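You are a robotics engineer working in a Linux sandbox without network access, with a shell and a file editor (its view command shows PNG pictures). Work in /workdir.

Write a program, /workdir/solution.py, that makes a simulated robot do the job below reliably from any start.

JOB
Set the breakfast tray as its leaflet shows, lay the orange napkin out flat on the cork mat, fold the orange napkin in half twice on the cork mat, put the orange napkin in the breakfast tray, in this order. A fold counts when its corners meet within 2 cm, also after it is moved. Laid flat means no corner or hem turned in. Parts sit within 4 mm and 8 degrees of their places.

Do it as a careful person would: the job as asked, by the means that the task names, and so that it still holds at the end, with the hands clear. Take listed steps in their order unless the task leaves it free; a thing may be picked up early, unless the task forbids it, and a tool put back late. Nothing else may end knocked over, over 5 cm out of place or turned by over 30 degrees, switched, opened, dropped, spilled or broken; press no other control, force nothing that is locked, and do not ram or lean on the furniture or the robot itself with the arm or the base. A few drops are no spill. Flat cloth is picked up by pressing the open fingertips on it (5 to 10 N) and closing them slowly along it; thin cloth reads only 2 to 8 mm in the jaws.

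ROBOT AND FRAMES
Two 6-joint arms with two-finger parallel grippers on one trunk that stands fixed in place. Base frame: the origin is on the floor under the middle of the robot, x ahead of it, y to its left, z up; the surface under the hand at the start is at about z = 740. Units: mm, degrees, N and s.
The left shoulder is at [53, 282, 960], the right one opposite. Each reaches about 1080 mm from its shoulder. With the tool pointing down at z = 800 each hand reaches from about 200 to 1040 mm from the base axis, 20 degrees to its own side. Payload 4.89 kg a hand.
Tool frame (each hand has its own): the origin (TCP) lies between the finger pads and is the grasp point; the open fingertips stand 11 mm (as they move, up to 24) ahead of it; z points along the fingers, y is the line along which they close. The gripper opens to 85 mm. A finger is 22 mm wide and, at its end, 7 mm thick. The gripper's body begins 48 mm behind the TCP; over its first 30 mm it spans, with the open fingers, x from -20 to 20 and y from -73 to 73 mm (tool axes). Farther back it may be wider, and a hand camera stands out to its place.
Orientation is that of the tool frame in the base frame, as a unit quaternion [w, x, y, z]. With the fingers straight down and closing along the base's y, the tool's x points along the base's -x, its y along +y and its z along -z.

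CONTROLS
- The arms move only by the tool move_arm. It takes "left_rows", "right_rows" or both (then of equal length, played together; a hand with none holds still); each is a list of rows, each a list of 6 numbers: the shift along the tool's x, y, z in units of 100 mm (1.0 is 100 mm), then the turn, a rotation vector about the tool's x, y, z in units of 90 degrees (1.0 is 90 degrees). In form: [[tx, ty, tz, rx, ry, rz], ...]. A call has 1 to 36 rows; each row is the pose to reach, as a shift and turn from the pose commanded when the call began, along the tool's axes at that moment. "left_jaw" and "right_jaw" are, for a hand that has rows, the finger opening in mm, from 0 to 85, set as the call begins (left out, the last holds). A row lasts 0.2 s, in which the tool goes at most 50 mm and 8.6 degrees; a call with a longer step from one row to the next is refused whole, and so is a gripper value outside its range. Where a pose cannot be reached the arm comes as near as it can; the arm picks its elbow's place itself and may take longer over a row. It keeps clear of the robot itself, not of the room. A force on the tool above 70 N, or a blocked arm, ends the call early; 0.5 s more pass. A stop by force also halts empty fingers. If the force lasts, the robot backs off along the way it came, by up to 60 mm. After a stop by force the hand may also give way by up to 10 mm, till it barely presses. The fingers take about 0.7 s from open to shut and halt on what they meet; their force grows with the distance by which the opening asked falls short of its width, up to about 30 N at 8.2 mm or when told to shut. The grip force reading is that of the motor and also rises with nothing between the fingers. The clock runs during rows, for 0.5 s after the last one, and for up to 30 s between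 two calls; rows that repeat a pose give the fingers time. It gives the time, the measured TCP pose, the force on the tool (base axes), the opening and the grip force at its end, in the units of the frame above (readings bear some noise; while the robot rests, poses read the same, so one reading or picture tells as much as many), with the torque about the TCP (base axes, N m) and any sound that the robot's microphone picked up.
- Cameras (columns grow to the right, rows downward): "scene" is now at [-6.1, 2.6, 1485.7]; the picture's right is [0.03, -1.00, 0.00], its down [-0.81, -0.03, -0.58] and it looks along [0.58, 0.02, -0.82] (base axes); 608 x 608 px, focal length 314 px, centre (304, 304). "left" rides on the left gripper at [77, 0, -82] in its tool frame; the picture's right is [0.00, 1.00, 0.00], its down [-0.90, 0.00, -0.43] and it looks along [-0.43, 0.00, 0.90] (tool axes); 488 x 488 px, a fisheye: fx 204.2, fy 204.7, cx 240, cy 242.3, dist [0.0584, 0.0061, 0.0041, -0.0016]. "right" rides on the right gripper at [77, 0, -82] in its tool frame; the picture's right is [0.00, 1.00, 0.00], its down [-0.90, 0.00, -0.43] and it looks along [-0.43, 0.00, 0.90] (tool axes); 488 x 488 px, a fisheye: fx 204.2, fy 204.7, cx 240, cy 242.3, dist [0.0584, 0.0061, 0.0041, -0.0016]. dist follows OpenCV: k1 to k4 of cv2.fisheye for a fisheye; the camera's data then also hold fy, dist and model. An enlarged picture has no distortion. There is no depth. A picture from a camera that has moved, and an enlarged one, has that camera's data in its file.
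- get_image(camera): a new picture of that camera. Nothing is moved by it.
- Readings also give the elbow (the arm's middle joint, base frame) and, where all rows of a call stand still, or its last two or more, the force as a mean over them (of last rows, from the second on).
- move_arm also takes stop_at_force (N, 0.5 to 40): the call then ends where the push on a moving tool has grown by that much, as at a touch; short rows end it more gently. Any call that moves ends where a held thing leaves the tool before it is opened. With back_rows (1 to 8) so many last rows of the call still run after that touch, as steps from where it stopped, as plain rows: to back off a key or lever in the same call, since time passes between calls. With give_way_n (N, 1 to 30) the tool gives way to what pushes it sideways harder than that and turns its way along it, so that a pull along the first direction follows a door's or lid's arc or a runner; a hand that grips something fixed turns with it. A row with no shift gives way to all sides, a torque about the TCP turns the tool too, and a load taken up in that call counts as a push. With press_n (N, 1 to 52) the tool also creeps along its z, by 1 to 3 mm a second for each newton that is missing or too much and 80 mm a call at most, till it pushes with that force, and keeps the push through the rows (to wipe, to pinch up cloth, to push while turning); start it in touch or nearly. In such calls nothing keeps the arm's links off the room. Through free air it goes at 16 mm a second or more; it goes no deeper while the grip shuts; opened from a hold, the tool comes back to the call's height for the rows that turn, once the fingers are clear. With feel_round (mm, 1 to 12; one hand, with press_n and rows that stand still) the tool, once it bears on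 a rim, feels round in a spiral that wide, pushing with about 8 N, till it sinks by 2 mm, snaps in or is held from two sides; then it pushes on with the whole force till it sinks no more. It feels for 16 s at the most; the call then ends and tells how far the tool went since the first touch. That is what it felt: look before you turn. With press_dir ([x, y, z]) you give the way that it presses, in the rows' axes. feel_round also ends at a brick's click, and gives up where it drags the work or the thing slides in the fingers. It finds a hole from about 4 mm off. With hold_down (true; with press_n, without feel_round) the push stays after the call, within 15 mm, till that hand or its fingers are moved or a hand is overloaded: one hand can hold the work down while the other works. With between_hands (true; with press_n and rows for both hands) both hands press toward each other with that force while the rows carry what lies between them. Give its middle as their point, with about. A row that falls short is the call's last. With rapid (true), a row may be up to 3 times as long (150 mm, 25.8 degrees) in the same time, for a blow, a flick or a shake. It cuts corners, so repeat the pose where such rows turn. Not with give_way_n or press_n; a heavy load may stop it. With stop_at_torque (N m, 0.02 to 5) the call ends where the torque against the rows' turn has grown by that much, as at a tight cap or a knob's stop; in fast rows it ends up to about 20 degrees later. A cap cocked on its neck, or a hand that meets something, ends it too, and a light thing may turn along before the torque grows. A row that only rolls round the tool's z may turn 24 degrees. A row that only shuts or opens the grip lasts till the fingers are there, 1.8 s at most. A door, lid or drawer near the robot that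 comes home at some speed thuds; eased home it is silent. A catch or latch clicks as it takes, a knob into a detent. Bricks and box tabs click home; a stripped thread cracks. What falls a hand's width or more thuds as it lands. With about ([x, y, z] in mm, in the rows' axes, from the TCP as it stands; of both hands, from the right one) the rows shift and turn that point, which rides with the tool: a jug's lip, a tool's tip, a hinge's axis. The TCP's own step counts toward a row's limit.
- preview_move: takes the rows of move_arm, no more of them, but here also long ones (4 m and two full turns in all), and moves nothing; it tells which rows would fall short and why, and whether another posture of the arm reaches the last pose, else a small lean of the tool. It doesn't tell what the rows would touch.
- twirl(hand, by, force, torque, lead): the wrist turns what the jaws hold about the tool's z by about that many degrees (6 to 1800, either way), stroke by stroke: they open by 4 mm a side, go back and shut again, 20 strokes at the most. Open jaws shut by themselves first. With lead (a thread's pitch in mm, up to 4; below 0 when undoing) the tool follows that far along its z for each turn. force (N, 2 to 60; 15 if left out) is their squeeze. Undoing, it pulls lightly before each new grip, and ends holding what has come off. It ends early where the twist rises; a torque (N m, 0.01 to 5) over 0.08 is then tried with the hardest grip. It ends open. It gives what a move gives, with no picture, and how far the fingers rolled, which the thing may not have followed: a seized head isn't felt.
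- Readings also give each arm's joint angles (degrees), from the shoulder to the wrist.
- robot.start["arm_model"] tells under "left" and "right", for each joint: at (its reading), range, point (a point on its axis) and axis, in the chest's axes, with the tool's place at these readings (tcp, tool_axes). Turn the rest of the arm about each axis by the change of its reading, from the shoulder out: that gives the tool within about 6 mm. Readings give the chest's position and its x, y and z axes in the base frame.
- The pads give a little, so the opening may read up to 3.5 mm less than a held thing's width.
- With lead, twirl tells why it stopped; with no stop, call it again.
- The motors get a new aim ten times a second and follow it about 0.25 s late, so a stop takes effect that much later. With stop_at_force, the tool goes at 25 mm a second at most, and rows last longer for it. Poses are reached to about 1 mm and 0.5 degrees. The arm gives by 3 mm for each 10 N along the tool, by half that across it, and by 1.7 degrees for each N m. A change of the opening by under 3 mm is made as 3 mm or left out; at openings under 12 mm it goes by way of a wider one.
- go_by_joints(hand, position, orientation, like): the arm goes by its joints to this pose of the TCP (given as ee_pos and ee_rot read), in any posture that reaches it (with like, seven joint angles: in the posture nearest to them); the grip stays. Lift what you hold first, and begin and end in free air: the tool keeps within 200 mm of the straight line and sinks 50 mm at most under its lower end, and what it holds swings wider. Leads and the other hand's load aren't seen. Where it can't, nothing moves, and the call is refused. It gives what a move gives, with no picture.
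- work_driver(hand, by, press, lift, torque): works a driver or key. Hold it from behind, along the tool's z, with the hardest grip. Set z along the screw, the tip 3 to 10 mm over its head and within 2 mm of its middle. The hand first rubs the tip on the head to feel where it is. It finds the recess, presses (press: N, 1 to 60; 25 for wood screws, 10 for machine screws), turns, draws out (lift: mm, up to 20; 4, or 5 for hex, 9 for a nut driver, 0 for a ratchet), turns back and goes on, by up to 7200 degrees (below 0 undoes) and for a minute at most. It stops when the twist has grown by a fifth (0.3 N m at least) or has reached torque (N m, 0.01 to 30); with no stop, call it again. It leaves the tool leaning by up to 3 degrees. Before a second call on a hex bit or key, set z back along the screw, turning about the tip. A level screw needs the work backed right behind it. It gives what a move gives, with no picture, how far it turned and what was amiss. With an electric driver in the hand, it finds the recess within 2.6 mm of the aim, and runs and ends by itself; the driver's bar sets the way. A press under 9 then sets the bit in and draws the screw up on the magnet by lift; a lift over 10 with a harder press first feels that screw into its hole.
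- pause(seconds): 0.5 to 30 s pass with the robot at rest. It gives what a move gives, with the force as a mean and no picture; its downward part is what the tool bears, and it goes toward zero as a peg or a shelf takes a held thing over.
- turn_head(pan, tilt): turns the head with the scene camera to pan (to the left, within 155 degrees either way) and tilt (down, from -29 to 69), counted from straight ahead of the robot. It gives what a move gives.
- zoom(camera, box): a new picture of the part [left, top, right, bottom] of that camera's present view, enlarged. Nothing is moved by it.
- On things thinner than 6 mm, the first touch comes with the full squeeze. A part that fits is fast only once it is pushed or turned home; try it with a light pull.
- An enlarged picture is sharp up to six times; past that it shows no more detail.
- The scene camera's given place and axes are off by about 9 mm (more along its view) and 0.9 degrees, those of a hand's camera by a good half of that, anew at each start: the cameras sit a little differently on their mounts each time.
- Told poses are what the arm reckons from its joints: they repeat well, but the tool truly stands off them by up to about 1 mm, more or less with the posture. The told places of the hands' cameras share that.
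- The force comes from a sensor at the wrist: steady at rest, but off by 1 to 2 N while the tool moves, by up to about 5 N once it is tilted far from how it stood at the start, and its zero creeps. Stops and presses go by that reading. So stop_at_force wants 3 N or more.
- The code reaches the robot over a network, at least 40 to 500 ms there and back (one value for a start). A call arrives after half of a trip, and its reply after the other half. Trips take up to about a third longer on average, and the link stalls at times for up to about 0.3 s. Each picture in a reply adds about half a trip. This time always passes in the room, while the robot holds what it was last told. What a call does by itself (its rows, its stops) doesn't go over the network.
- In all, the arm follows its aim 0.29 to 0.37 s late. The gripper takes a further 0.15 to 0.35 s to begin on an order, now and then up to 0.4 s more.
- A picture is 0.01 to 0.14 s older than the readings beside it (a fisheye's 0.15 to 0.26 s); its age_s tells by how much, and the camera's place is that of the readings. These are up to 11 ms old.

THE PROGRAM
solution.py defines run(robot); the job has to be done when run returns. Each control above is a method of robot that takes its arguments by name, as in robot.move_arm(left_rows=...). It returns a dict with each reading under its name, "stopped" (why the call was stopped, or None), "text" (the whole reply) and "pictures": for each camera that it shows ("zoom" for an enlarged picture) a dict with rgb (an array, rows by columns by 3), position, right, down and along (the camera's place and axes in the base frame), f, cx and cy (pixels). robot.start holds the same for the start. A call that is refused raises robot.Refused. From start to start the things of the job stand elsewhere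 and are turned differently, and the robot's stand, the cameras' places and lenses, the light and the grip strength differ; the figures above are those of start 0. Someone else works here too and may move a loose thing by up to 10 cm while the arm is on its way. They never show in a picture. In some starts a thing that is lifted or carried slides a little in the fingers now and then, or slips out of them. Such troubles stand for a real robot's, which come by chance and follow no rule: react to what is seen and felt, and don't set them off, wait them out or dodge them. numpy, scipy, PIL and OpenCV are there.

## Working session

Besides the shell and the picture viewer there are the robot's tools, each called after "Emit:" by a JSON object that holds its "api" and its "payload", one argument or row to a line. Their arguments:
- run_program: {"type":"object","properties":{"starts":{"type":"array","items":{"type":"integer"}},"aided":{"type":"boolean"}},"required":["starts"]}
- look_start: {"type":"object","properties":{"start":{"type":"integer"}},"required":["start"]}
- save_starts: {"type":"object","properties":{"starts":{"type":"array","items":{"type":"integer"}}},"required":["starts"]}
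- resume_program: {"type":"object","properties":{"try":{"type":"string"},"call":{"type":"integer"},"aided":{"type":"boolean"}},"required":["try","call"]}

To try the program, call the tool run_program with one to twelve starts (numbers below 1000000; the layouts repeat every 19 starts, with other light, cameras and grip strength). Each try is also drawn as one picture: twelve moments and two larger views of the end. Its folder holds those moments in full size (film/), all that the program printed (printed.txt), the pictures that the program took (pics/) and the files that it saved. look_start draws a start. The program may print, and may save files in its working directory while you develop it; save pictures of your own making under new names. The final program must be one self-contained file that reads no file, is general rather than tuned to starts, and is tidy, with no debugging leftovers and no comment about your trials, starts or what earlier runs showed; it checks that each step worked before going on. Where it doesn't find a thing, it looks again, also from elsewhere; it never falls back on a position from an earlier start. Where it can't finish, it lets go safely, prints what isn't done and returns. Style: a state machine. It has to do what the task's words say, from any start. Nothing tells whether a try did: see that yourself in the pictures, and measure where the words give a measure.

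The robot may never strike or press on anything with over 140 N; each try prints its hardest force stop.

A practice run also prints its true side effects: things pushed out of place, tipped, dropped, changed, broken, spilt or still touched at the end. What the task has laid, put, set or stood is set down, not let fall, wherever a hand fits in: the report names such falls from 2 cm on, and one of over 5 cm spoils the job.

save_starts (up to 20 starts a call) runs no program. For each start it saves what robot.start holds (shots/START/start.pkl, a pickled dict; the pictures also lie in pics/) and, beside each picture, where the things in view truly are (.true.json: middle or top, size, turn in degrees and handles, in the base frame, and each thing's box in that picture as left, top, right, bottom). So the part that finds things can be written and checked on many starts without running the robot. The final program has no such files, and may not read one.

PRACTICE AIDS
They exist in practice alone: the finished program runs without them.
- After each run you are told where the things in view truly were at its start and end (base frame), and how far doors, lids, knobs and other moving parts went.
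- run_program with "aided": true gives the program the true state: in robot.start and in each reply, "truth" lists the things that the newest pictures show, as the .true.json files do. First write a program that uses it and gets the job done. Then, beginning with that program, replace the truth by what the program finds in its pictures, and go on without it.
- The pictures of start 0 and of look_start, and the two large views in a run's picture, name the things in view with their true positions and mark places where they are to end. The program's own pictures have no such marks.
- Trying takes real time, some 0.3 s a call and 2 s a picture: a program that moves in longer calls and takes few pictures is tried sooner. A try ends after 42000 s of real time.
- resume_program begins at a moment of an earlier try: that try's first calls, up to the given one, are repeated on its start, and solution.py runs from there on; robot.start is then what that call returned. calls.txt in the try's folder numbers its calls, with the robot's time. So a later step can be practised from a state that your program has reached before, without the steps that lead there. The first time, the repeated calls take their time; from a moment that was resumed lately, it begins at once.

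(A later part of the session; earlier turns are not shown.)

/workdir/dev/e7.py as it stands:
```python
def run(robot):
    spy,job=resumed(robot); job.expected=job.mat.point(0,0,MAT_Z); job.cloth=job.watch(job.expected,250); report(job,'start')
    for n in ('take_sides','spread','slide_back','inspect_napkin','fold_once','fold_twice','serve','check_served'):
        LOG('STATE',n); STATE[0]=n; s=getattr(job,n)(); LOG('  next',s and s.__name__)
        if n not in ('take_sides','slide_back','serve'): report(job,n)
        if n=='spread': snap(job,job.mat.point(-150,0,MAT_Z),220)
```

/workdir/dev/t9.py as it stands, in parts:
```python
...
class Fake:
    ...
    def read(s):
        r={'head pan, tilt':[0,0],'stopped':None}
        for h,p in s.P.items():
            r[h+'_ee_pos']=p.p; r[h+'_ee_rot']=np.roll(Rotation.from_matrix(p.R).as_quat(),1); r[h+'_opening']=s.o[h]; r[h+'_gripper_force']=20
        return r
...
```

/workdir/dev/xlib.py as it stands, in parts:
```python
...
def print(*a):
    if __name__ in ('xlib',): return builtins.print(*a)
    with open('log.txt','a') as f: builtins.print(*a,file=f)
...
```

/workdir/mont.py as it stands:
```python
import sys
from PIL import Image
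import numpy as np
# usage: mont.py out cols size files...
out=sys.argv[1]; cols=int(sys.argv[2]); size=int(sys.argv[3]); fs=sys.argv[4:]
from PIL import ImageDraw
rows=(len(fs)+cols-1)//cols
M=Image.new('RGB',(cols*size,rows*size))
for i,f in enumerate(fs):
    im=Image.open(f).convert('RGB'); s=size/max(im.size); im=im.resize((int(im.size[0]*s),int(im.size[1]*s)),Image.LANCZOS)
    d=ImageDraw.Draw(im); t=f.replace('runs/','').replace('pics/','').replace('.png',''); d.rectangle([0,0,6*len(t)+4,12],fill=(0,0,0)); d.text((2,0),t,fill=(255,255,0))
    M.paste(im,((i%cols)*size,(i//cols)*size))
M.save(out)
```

```bash
cd /workdir; ./lg 034_start7 | cut -c1-190; python3 mont.py pics/m.png 4 400 runs/034_start7/c*.jpg
```

```text
 [1 186.1s] r=20 r_jaw=85.0 l=20 l_jaw=85.0 | l [779,-13,1039] o85.3 g0.0 | r [458,-579,1120] o84.8 g0.1 
 nap [[568,194,744],[858,180,754],[837,-103,749],[550,-88,744]] 0.97 757.0
 -> cloth 1 area 1.004 [([841,-103],84),([863,188],94),([567,195],86),([551,-85],95)]
RESULT start sides [291.9 299.4 290.8 287. ] gaps [1.9 6.9 0.5 5] | open 0.97 top 757.0 z [744. 754. 749. 744.] d01,12,23,30,02,13 [290.5 283.8 287.4 282.6 400.7 408]
STATE take_sides
 [4 192.9s] l=21 l_jaw=42.0 r=21 r_jaw=42.0 | l [638,188,810] o42.0 g0.0 | r [610,-84,809] o42.4 g0.0 
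 [5 194.1s] l=2 r=2 | l [638,188,770] o42.0 g0.2 | r [612,-83,770] o42.4 g0.1 
 [6 195.6s] press_n=7.0 l=3 r=3 | l [638,188,766] o42.4 g1.1 | r [612,-84,766] o42.8 g0.9 
 [7 201.9s] press_n=7.0 l=3 l_jaw=0.0 r=3 r_jaw=0.0 | l [638,188,768] o2.3 g5.2 | r [612,-83,768] o3.6 g4.1 
 nap [[585,197,744],[843,183,754],[827,-104,748],[569,-89,744]] 0.9 758.0
 next spread
STATE spread
 [8 203.5s] l=4 r=4 | l [638,189,910] o2.3 g5.1 | r [611,-84,912] o2.1 g26.0 
 nap [[650,187,831],[755,190,749],[744,-93,748],[607,-92,846]] 0.48 902.0
 [9 206.2s] l=9 r=9 | l [758,158,997] o2.3 g5.3 | r [758,-108,997] o2.1 g26.0 
 nap [[765,160,916],[795,164,774],[765,-110,752],[751,-117,932]] 0.12 988.0
 [10 208.7s] stop_at_force=3.5 l=33 r=33 | l [759,169,998] o2.3 g5.4 | r [758,-119,997] o2.1 g25.9 
 TEXT stopped in row 9 (right hand): the force on the tool changed by as much as was asked; the commanded pose now lies on the row's line,as far along as the tool got
 nap [[759,168,919],[782,168,772],[772,-105,756],[761,-124,930]] 0.07 987.0
 -> TAUT gain 18 span 284 [0,-1,-0] [0,2,-0]
 [11 212.4s] l=14 r=14 | l [500,168,833] o2.3 g5.2 | r [503,-118,831] o2.1 g25.4 
 nap [[514,166,757],[685,174,755],[700,-107,748],[508,-124,764]] 0.67 822.0
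 [12 214.7s] l=7 r=7 | l [457,167,773] o2.3 g4.6 | r [457,-117,773] o2.1 g26.1 
 nap [[469,165,695],[663,172,755],[678,-110,748],[459,-125,706]] 0.76 763.0
 [13 216.8s] l=2 l_jaw=52.0 r=2 r_jaw=52.0 | l [457,167,773] o52.5 g0.2 | r [457,-117,773] o52.5 g0.0 
 nap [[500,159,625],[658,172,755],[670,-111,747],[491,-121,635]] 0.63 758.0
 [14 218.3s] l=3 r=3 | l [457,167,829] o52.5 g0.1 | r [457,-117,829] o52.5 g0.0 
 nap [[494,159,624],[658,172,755],[670,-111,747],[486,-121,635]] 0.63 758.0
 [15 223.8s] r=23 r_jaw=85.0 l=23 l_jaw=85.0 | l [717,-16,1039] o85.3 g0.1 | r [460,-581,1118] o85.3 g0.1 
 -> cloth 2 area 0.623 [([670,-111],91),([658,179],106),([488,173],89),([489,-118],84)]
 next slide_back
RESULT spread sides [188.4 297.9 175.1 291] gaps [1.9 8.4 0.5 4] | open 0.63 top 758.0 z [624. 755. 747. 635.] d01,12,23,30,02,13 [210.3 283.4 215.6 280.3 345. 360]
STATE slide_back
 [19 228.3s] r=11 r_jaw=85.0 l=11 l_jaw=85.0 | l [627,38,793] o85.3 g0.0 | r [458,-580,1119] o85.3 g0.1 
 [20 229.6s] l=2 | l [627,37,756] o85.3 g0.0 
 [21 230.9s] press_n=4 l=2 | l [627,37,754] o85.3 g0.2 
 [22 235.0s] press_n=4 l=16 | l [817,25,754] o85.3 g0.0 
 nap [[556,165,744],[848,161,754],[847,-126,748],[554,-121,744]] 1.0 757.0
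 [23 236.2s] l=2 | l [818,25,782] o85.3 g0.0 
 nap [[556,165,744],[848,160,754],[847,-125,747],[554,-121,744]] 1.0 757.0
 next inspect_napkin
STATE inspect_napkin
 [24 239.2s] r=10 r_jaw=85.0 l=10 l_jaw=85.0 | l [777,-15,1039] o85.3 g0.1 | r [458,-580,1120] o85.3 g0.1 
 -> cloth 4 area 1.034 [([850,-125],89),([852,168],96),([556,166],90),([554,-120],94)]
 next fold_once
RESULT inspect_napkin sides [299.9 296.6 299.8 291] gaps [3.7 4.7 3.1 2] | open 1.0 top 757.0 z [744. 754. 747. 744.] d01,12,23,30,02,13 [292.2 285.1 293. 286. 410.8 406]
STATE fold_once
 [26 245.9s] l=23 l_jaw=42.0 r=23 r_jaw=42.0 | l [699,162,810] o41.6 g0.0 | r [695,-116,810] o42.4 g0.0 
 [27 247.2s] l=2 r=2 | l [697,161,770] o41.6 g0.0 | r [694,-115,770] o42.4 g0.0 
 [28 248.6s] press_n=7.0 l=3 r=3 | l [698,161,766] o42.0 g1.3 | r [694,-115,766] o42.8 g1.3 
 [29 254.8s] press_n=7.0 l=3 l_jaw=0.0 r=3 r_jaw=0.0 | l [698,161,768] o5.2 g4.1 | r [694,-115,771] o4.0 g15.5 
 nap [[572,168,744],[830,161,754],[831,-127,747],[574,-127,744]] 0.9 766.0
 [30 256.9s] l=3 r=3 | l [697,162,854] o2.1 g25.7 | r [694,-115,854] o1.7 g25.8 
 nap [[611,163,744],[784,169,744],[805,-117,746],[632,-131,744]] 0.61 844.0
 [31 259.9s] l=10 r=10 | l [691,223,916] o2.1 g26.2 | r [513,10,917] o1.7 g25.7 
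 nap [[704,204,762],[715,202,765],[531,-4,745],[498,17,778]] 0.12 906.0
 [32 262.8s] r=10 l=10 | l [818,117,792] o2.1 g26.0 | r [640,-95,791] o1.7 g25.8 
 nap [[726,198,744],[742,195,752],[536,-8,745],[546,-32,744]] 0.49 782.0
 [33 264.9s] r=5 l=5 | l [845,95,773] o2.1 g26.1 | r [666,-117,773] o1.7 g25.4 
 nap [[743,180,744],[756,182,752],[554,-24,746],[569,-55,744]] 0.5 765.0
 [34 266.9s] l=2 l_jaw=52.0 r=2 r_jaw=52.0 | l [845,95,773] o52.5 g0.0 | r [666,-117,772] o52.1 g0.1 
 [35 268.5s] l=3 r=3 | l [845,95,829] o52.5 g0.1 | r [666,-117,830] o52.1 g0.1 
 [36 273.2s] r=19 r_jaw=85.0 l=19 l_jaw=85.0 | l [779,-15,991] o85.3 g0.1 | r [459,-580,1120] o85.3 g0.0 
 -> cloth 5 area 0.543 [([667,-134],85),([863,95],82),([553,-24],109)]
 next inspect_napkin
RESULT fold_once sides [159.7 293.4 147. 315] gaps [ 3.4 0.9 8.8 17] | open 0.52 top 760.0 z [744. 752. 746. 744.] d01,12,23,30,02,13 [ 15.4 288.6 34.5 292.4 278.1 302. ]
STATE fold_twice
 [38 280.0s] l=23 l_jaw=42.0 r=23 r_jaw=42.0 | l [652,81,889] o42.4 g0.1 | r [734,-56,901] o42.4 g0.1 
 [39 282.2s] l=7 r=7 | l [641,90,809] o42.4 g0.0 | r [758,-8,810] o42.4 g0.1 
 [40 283.5s] l=2 r=2 | l [651,81,772] o42.4 g0.1 | r [758,-8,770] o42.4 g0.2 
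 nap [[744,177,744],[757,178,752],[557,-25,746],[572,-56,744]] 0.53 757.0
 [41 284.9s] press_n=7.0 l=3 r=3 | l [652,81,768] o42.8 g1.1 | r [759,-8,766] o42.8 g1.6 
 nap [[744,177,744],[757,178,752],[557,-25,747],[573,-56,744]] 0.53 756.0
 [42 291.2s] press_n=7.0 l=3 l_jaw=0.0 r=3 r_jaw=0.0 | l [652,79,770] o5.7 g4.3 | r [759,-8,768] o6.7 g22.0 
 nap [[753,164,745],[763,168,752],[566,-11,746],[587,-43,744]] 0.47 768.0
 [43 292.8s] l=3 r=3 | l [652,82,852] o0.0 g20.7 | r [758,-8,852] o2.1 g9.3 
 TEXT stopped in row 3 (left hand): the held thing left the tool; the commanded pose is now the measured one
 nap [[759,120,745],[770,122,752],[597,-12,746],[617,-43,744]] 0.35 843.0
 [44 294.0s] r=2 | r [758,-8,793] o2.1 g9.0 
 nap [[759,121,744],[770,122,752],[597,-12,746],[617,-43,744]] 0.37 792.0
 [45 296.1s] l=2 l_jaw=52.0 r=2 r_jaw=52.0 | l [652,82,852] o52.5 g0.1 | r [758,-8,793] o52.1 g0.1 
 [46 297.3s] l=2 r=2 | l [652,82,852] o52.5 g0.1 | r [757,-8,829] o52.1 g0.0 
 [47 302.0s] l=19 l_jaw=85.0 r=19 r_jaw=85.0 | l [458,581,1120] o85.3 g0.0 | r [778,26,902] o85.3 g0.1 
 -> cloth 6 area 0.389 [([716,-119],93),([854,9],80),([771,128],98),([595,-12],98)]
 next inspect_napkin
RESULT fold_twice sides [183.6 192.7 132.1 249] gaps [ 1.6 0.9 13.3 23] | open 0.38 top 792.0 z [744. 752. 746. 744.] d01,12,23,30,02,13 [ 13.6 218.9 36.9 216.9 209.6 225]
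STATE serve
 [50 306.3s] l=9 l_jaw=48.0 r=9 r_jaw=48.0 | l [458,581,1119] o48.3 g0.1 | r [715,-99,809] o48.1 g0.1 
 [51 307.5s] r=2 | r [715,-99,768] o48.1 g0.1 
 [52 309.0s] press_n=7.0 r=3 | r [715,-99,764] o48.7 g1.1 
 [53 310.6s] press_n=7.0 r=3 r_jaw=32.0 | r [715,-92,766] o32.8 g1.7 
 nap [[759,121,744],[770,122,752],[597,-14,746],[617,-45,744]] 0.37 792.0
 [54 312.6s] press_n=7.0 r=3 r_jaw=16.0 | r [714,-84,768] o13.7 g0.8 
 [55 314.7s] press_n=7.0 r=3 r_jaw=0.0 | r [714,-76,768] o2.1 g2.2 
 nap [[759,121,744],[770,122,752],[597,-14,745],[630,-57,744]] 0.35 792.0
 [56 315.9s] r=2 | r [711,-75,783] o2.1 g2.2 
 nap [[759,121,744],[770,122,752],[597,-13,746],[624,-53,744]] 0.36 792.0
 [57 321.2s] r=22 | r [737,-390,780] o2.1 g2.4 
 nap [[716,-103,746],[735,-85,752],[609,-321,774],[633,-373,747]] 0.51 774.0
 [58 323.3s] r=2 r_jaw=52.0 | r [737,-390,780] o52.5 g0.1 
 nap [[717,-103,746],[735,-85,752],[609,-321,774],[633,-372,747]] 0.52 774.0
 [59 324.8s] r=3 | r [737,-390,829] o52.5 g0.0 
 next check_served
STATE check_served
 [60 327.4s] l=9 l_jaw=85.0 r=9 r_jaw=85.0 | l [458,581,1119] o85.3 g0.0 | r [813,-314,931] o85.3 g0.0 
 -> cloth 7 area 0.517 [([737,-406],93),([858,-128],80),([594,-320],92),([633,-372],122)]
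 next inspect_napkin
RESULT check_served sides [173.9 329. 152.7 246] gaps [18.1 9.8 7.8 6] | open 0.52 top 774.0 z [746. 752. 774. 747.] d01,12,23,30,02,13 [ 26.2 268.4 62.5 281.8 244.9 304]
```

View /workdir/pics/m.png

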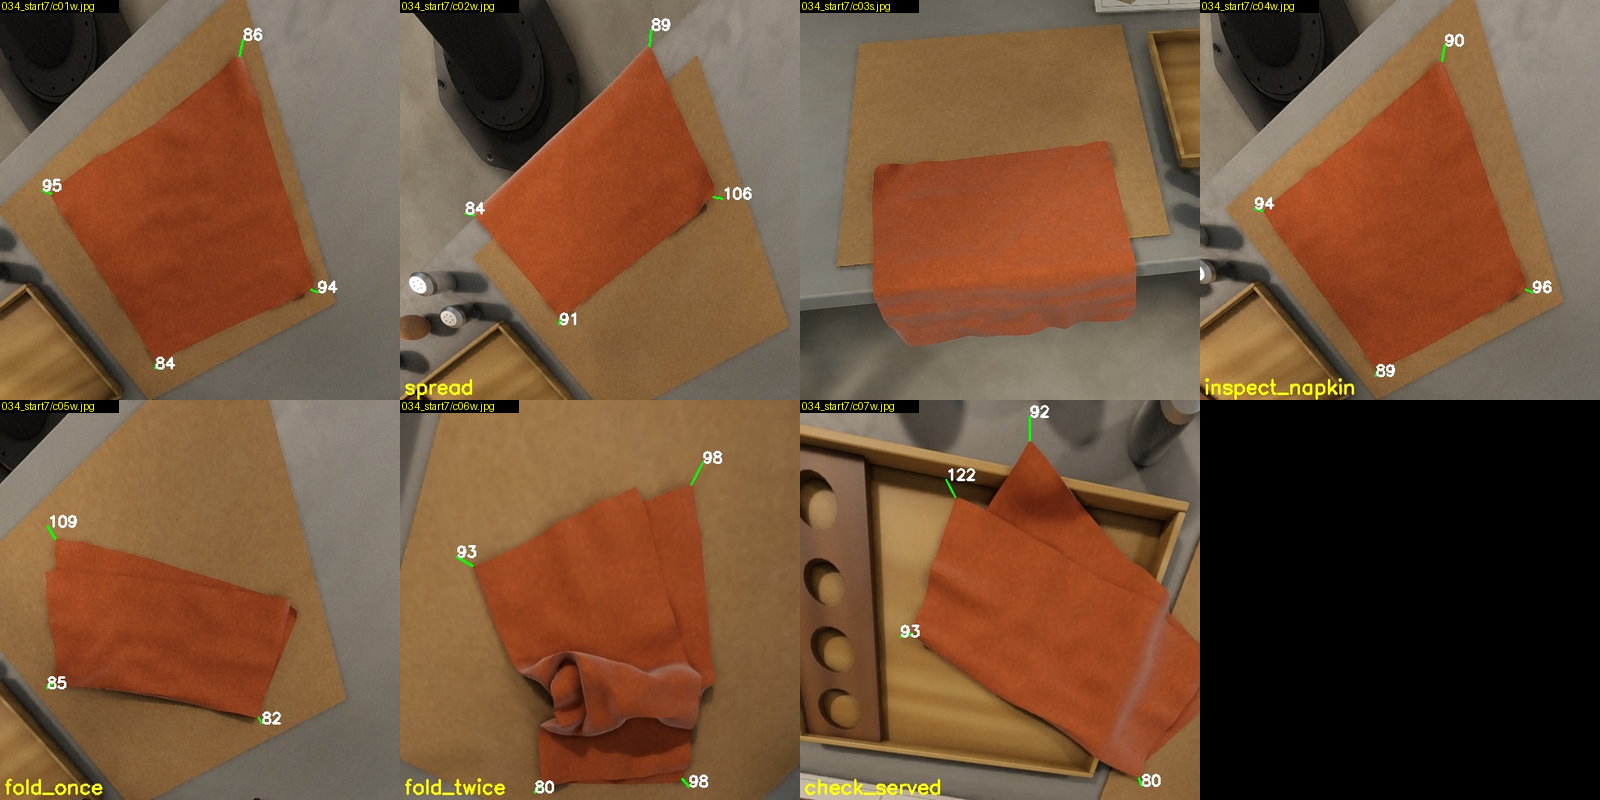

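```bash
cd /workdir
python3 - <<'P'
import glob,re
rows=[]
for f in sorted(glob.glob('runs/03[2]_*/log.txt')):
    L=[l for l in open(f) if l.startswith('  [') and 'move_arm' in l]
    for a,b,c in zip(L,L[1:],L[2:]):
        if 'jaw=0.0' in b and 'press_n' in b:
            t=lambda l:float(re.search(r' ([\d.]+)s',l)[1])
            for h in 'lr':
                g=lambda l:re.search(r'\| %s \[[^]]*, ([\d.]+)\] o(-?[\d.]+) g(-?[\d.]+) F\[[^]]*, (-?[\d.]+)\]'%h,l)
                A,B,C=g(a),g(b),g(c)
                if A and B and C: rows.append((round(float(A[2])),round(t(b)-t(a),1),float(B[2]),float(B[3]),float(B[4]),float(C[2]),float(C[3])))
import numpy as np
r=np.array(rows); print(len(r))
print('dur',np.histogram(r[:,1],np.arange(1,8,.5)))
for lo,hi in((0,3),(3,5.9),(5.9,9)):
    s=r[(r[:,1]>=lo)&(r[:,1]<hi)]; print(lo,hi,len(s)); print(' '.join('%g:%g/%g,F%.0f>%g/%g'%(x[0],x[2],round(x[3]),x[4],x[5],round(x[6])) for x in s[:45]))
P
grep -n "" runs/034_start7/calls.txt | sed -n '95,112p' | cut -c1-100
```

```text
142
dur (array([ 2,  2, 10, 28, 17,  7,  2,  1,  0,  0, 71,  2,  0]), array([1. , 1.5, 2. , 2.5, 3. , 3.5, 4. , 4.5, 5. , 5.5, 6. , 6.5, 7. ,
       7.5]))
0 3 42
53:2.1/30,F8>2.1/30 53:2.1/30,F7>2.1/30 53:1.6/42,F8>1.6/43 53:2.3/2,F1>2.1/4 53:1.6/34,F7>1.6/33 13:7.5/29,F7>7.5/27 52:2.1/34,F1>2.1/34 53:2.1/34,F8>2.1/33 42:2.5/35,F7>2.5/35 52:2/36,F9>2/36 53:2.5/36,F6>2.5/36 53:2.8/30,F7>2.8/30 42:3.6/36,F6>3.2/36 53:2/36,F9>2/36 42:0/25,F9>52.7/0 52:1.6/36,F6>1.6/35 53:2.3/36,F6>2.3/36 52:2.3/35,F9>2.3/36 53:1.6/36,F8>1.6/36 54:1.6/23,F7>1.6/23 43:1.9/22,F6>1.9/23 53:1.6/23,F8>1.6/23 53:1.6/23,F6>1.6/23 43:4.7/19,F8>4.7/19 53:1.4/31,F6>1.4/31 54:1.9/22,F6>1.9/22 43:6.9/17,F8>3.6/26 53:2/20,F6>1.7/19 52:2/26,F6>2/25 42:4/34,F7>4/34 53:1.4/34,F8>1.4/34 11:4/12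,F6>3.6/12 52:2.5/34,F6>2.5/34 43:7.6/32,F7>7.2/30 43:3.1/17,F7>2.9/15 53:1.7/39,F8>1.7/39 53:1.7/39,F7>1.7/39 52:1.7/38,F7>1.7/38 53:7.6/27,F7>1.9/10 53:1.9/30,F8>1.9/30 53:2.3/30,F7>1.9/30 52:1.5/30,F8>1.5/29
3 5.9 27
43:4.4/29,F8>4.4/30 42:2.7/30,F9>2.1/30 53:2.1/30,F7>2.1/30 53:2.1/27,F7>2.1/27 42:3.2/16,F8>3.2/17 52:2.1/42,F7>2.1/43 42:2.1/43,F7>2.1/43 52:2.1/42,F6>2.1/43 53:1.6/43,F8>1.6/43 53:2.5/36,F6>2.5/36 43:1.5/36,F7>1.5/36 52:2/34,F7>2/34 52:1.6/36,F10>1.6/36 53:1.6/36,F8>1.6/36 42:2.8/23,F6>2.8/22 53:1.9/23,F7>1.9/23 43:2.5/30,F8>2.2/31 42:3.5/23,F8>3.5/23 53:1.9/18,F8>1.9/18 54:1.9/19,F7>1.9/19 54:2/26,F7>2/26 53:1.7/26,F8>1.7/26 42:2.5/34,F8>2.2/33 42:1.4/34,F9>1.4/34 42:1.9/39,F8>1.9/39 53:1.7/38,F7>1.7/39 42:2.4/38,F7>2.4/39
5.9 9 73
53:2.7/8,F7>2.3/7 52:2.7/2,F7>1.7/30 53:2.1/12,F6>2.1/12 53:2.3/30,F7>2.3/30 53:2.1/23,F7>2.1/23 52:3.6/9,F9>2.7/6 53:2.1/39,F7>2.1/39 52:2.3/17,F6>2.1/18 53:2.3/8,F8>2.3/7 52:1.6/43,F8>1.6/43 52:3.2/7,F7>2.8/7 53:1.6/43,F7>1.6/42 43:6.5/11,F6>4.7/5 42:6.5/5,F7>2.3/34 52:1.6/24,F9>1.6/24 53:2.1/11,F7>2.1/10 42:2.3/5,F2>2.3/4 43:2.1/34,F13>2.1/34 43:2.3/5,F7>2.3/5 43:2.3/6,F7>2.3/5 42:2/15,F6>2/14 52:2/13,F7>2/13 53:9.5/35,F7>9.5/36 52:2.8/16,F7>2.8/16 42:3.5/14,F7>3.2/13 52:2/36,F7>2/36 52:3.2/11,F7>2.3/9 52:0/25,F9>52/0 53:2.3/12,F7>52/0 52:2.3/5,F7>2.3/4 53:1.6/35,F0>1.6/36 53:3.1/3,F8>1.9/23 52:1.9/23,F7>1.9/23 42:3.7/2,F6>1.9/23 43:3.7/2,F7>1.9/23 42:1.9/5,F7>1.9/5 42:1.9/8,F7>1.9/8 53:2.5/4,F6>2.9/4 53:7.9/5,F8>2.2/24 53:2.2/31,F7>2.2/31 53:2.5/11,F6>2.5/10 53:1.4/30,F7>1.4/29 53:2.9/5,F9>2.5/4 53:2.9/7,F7>2.9/6 53:2.2/31,F6>2.2/31
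95:95 235.0 s move_arm
96:96 236.2 s move_arm
97:97 239.2 s move_arm
98:98 239.5 s zoom
99:99 245.9 s move_arm
100:100 247.2 s move_arm
101:101 248.6 s move_arm
102:102 254.8 s move_arm
103:103 256.9 s move_arm
104:104 259.9 s move_arm
105:105 262.8 s move_arm
106:106 264.9 s move_arm
107:107 266.9 s move_arm
108:108 268.5 s move_arm
109:109 273.2 s move_arm
110:110 273.6 s zoom
111:111 280.0 s move_arm
112:112 282.2 s move_arm
```

```bash
cd /workdir; python3 - <<'P'
import glob,re,subprocess
sel={'first':[],'kite':[],'edge':[]}
for d in sorted(glob.glob('runs/032_*')):
    L=open(d+'/log.txt').read().split('STATE ')
    n=0
    for a,b in zip(L,L[1:]):
        m=re.findall(r'cloth (\d+)',a)
        if not m: continue
        f='%s/c%02dw.jpg'%(d,int(m[-1]))
        if a.startswith('draw_out'):
            n+=1
            if b.startswith('take_edge'): sel['kite'].append(f)
            elif n==1: sel['first'].append(f)
        if a.startswith('take_edge'): sel['edge'].append(f)
print({k:len(v) for k,v in sel.items()})
subprocess.run(['python3','mont.py','pics/m.png','6','300']+sel['first'][:12]+sel['kite'][:12]+sel['edge'][:12])
P
python3 sm.py 032 | cut -c1-330
```

```text
{'first': 12, 'kite': 17, 'edge': 16}
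032_start0   [136 357.4s r2107 (.22) choose find INS heap(.23) draw(.31) tail(.31) draw(.68) edge!S(.44) next_corner!S(.82) INS(.82) corners!S(.97) INS corners!S(.96) INS corners!S(.92) INS(.92) corners!S(.96) INS
032_start1   [136 374.9s r2030 (.2) choose find INS heap(.23) draw(.3) tail(.32) draw(.54) edge!S(.53) next_corner!S(.69) INS(.7) corners!S(.97) INS(.95) corners!S(.96) INS corners!S(.95) INS(.94) corners!S(.96) INS
032_start2   [125 341.9s r1809 (.19) choose find INS heap(.19) draw(.24) tail(.28) draw(.59) tail(.6) draw(.57) edge!S(.72) next_corner!S(.98) INS(.98) corners!S(.98) INS(.98) corners!L(.85) INS(.89) corners!L(.8) INS
032_start3   [133 347.6s r2033 (.26) choose find INS heap(.24) draw(.27) tail(.3) draw(.44) tail(.44) draw(.48) edge!S(.45) next_corner!S(.69) INS(.69) corners!S(.94) INS(.94) corners!S(.99) INS(.98) corners!S(.96) INS
032_start6   [157 382.8s r2221 (.2) choose find INS heap(.18) draw(.29) tail(.31) draw(.63) edge!S(.74) next_corner!S(.98) INS fold_once{2,4}(.49) fold_twice(.28) check_square{24} INS heap(.24) draw(.39) tail(.41) draw(.44) tail(.43) draw(.66) edge!S(.49) INS
032_start8   [148 353.4s r2136 (.22) choose find INS heap(.24) draw(.32) tail(.33) draw(.78) edge!S(.65) next_corner!S(.98) INS(.98) fold_once{9,12}(.5) INS heap(.44) draw!L(.46) INS INS heap(.4) draw(.3) tail(.32) draw(.63) edge!S(.55) next_corner!S(.79) INS
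032_start9   [151 415.1s r2506 (.19) choose find INS heap(.19) draw(.35) tail(.35) draw(.45) tail(.45) draw(.51) tail(.5) draw(.51) tail(.52) draw(.36) tail(.38) draw(.36) tail(.35) draw(.4) tail(.39) draw(.44) edge!S(.65) next_corner!S(.85) INS
032_start10   [172 416.6s r2488 (.17) choose find INS heap(.18) draw(.16) tail!S(.18) draw(.4) edge!S(.4) next_corner!S(.93) INS(.93) corners!S(.0) INS(.98) fold_once{5,13}(.52) fold_twice(.32) check_square{183} INS heap(.3) draw(.33) tail(.33) draw(.39) edge!S(.57) next_corner!S(.72) INS
032_start12   [166 421.9s r2558 (.27) choose find INS heap(.26) draw(.29) tail(.34) draw(.48) tail(.49) draw(.59) edge!S(.5) next_corner!S(.62) INS(.61) corners!S(.59) INS heap(.59) draw(.35) tail(.34) draw(.4) tail(.4) draw(.49) edge!S(.3) next_corner(.32) INS(.32) INS
032_start14   [142 340.3s r1921 (.2) choose find INS heap(.17) draw(.28) tail(.28) draw(.57) edge[miss](.59) INS(.6) corners!S(.83) INS(.84) corners[miss](.84) INS(.86) corners!S(.94) INS(.94) corners!S(.96) INS(.96) corners!S(.91) INS corners!S(.94) INS
032_start16   [153 380.7s r2329 (.23) choose find INS heap(.24) draw(.33) tail(.35) draw(.66) edge!S(.45) next_corner!S(.91) INS corners!S(.98) INS(.98) fold_once{28,34}(.51) INS heap(.46) draw(.26) tail(.25) draw(.5) edge!S(.52) next_corner!S(.94) INS
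032_start18   [135 374.7s r2133 (.2) choose find INS heap(.2) draw(.24) tail(.27) draw(.51) edge!S(.55) next_corner!S(.97) INS(.97) corners!S(.96) INS(.96) corners!S(.98) INS(.95) corners!S(.96) INS corners!S(.99) INS
```

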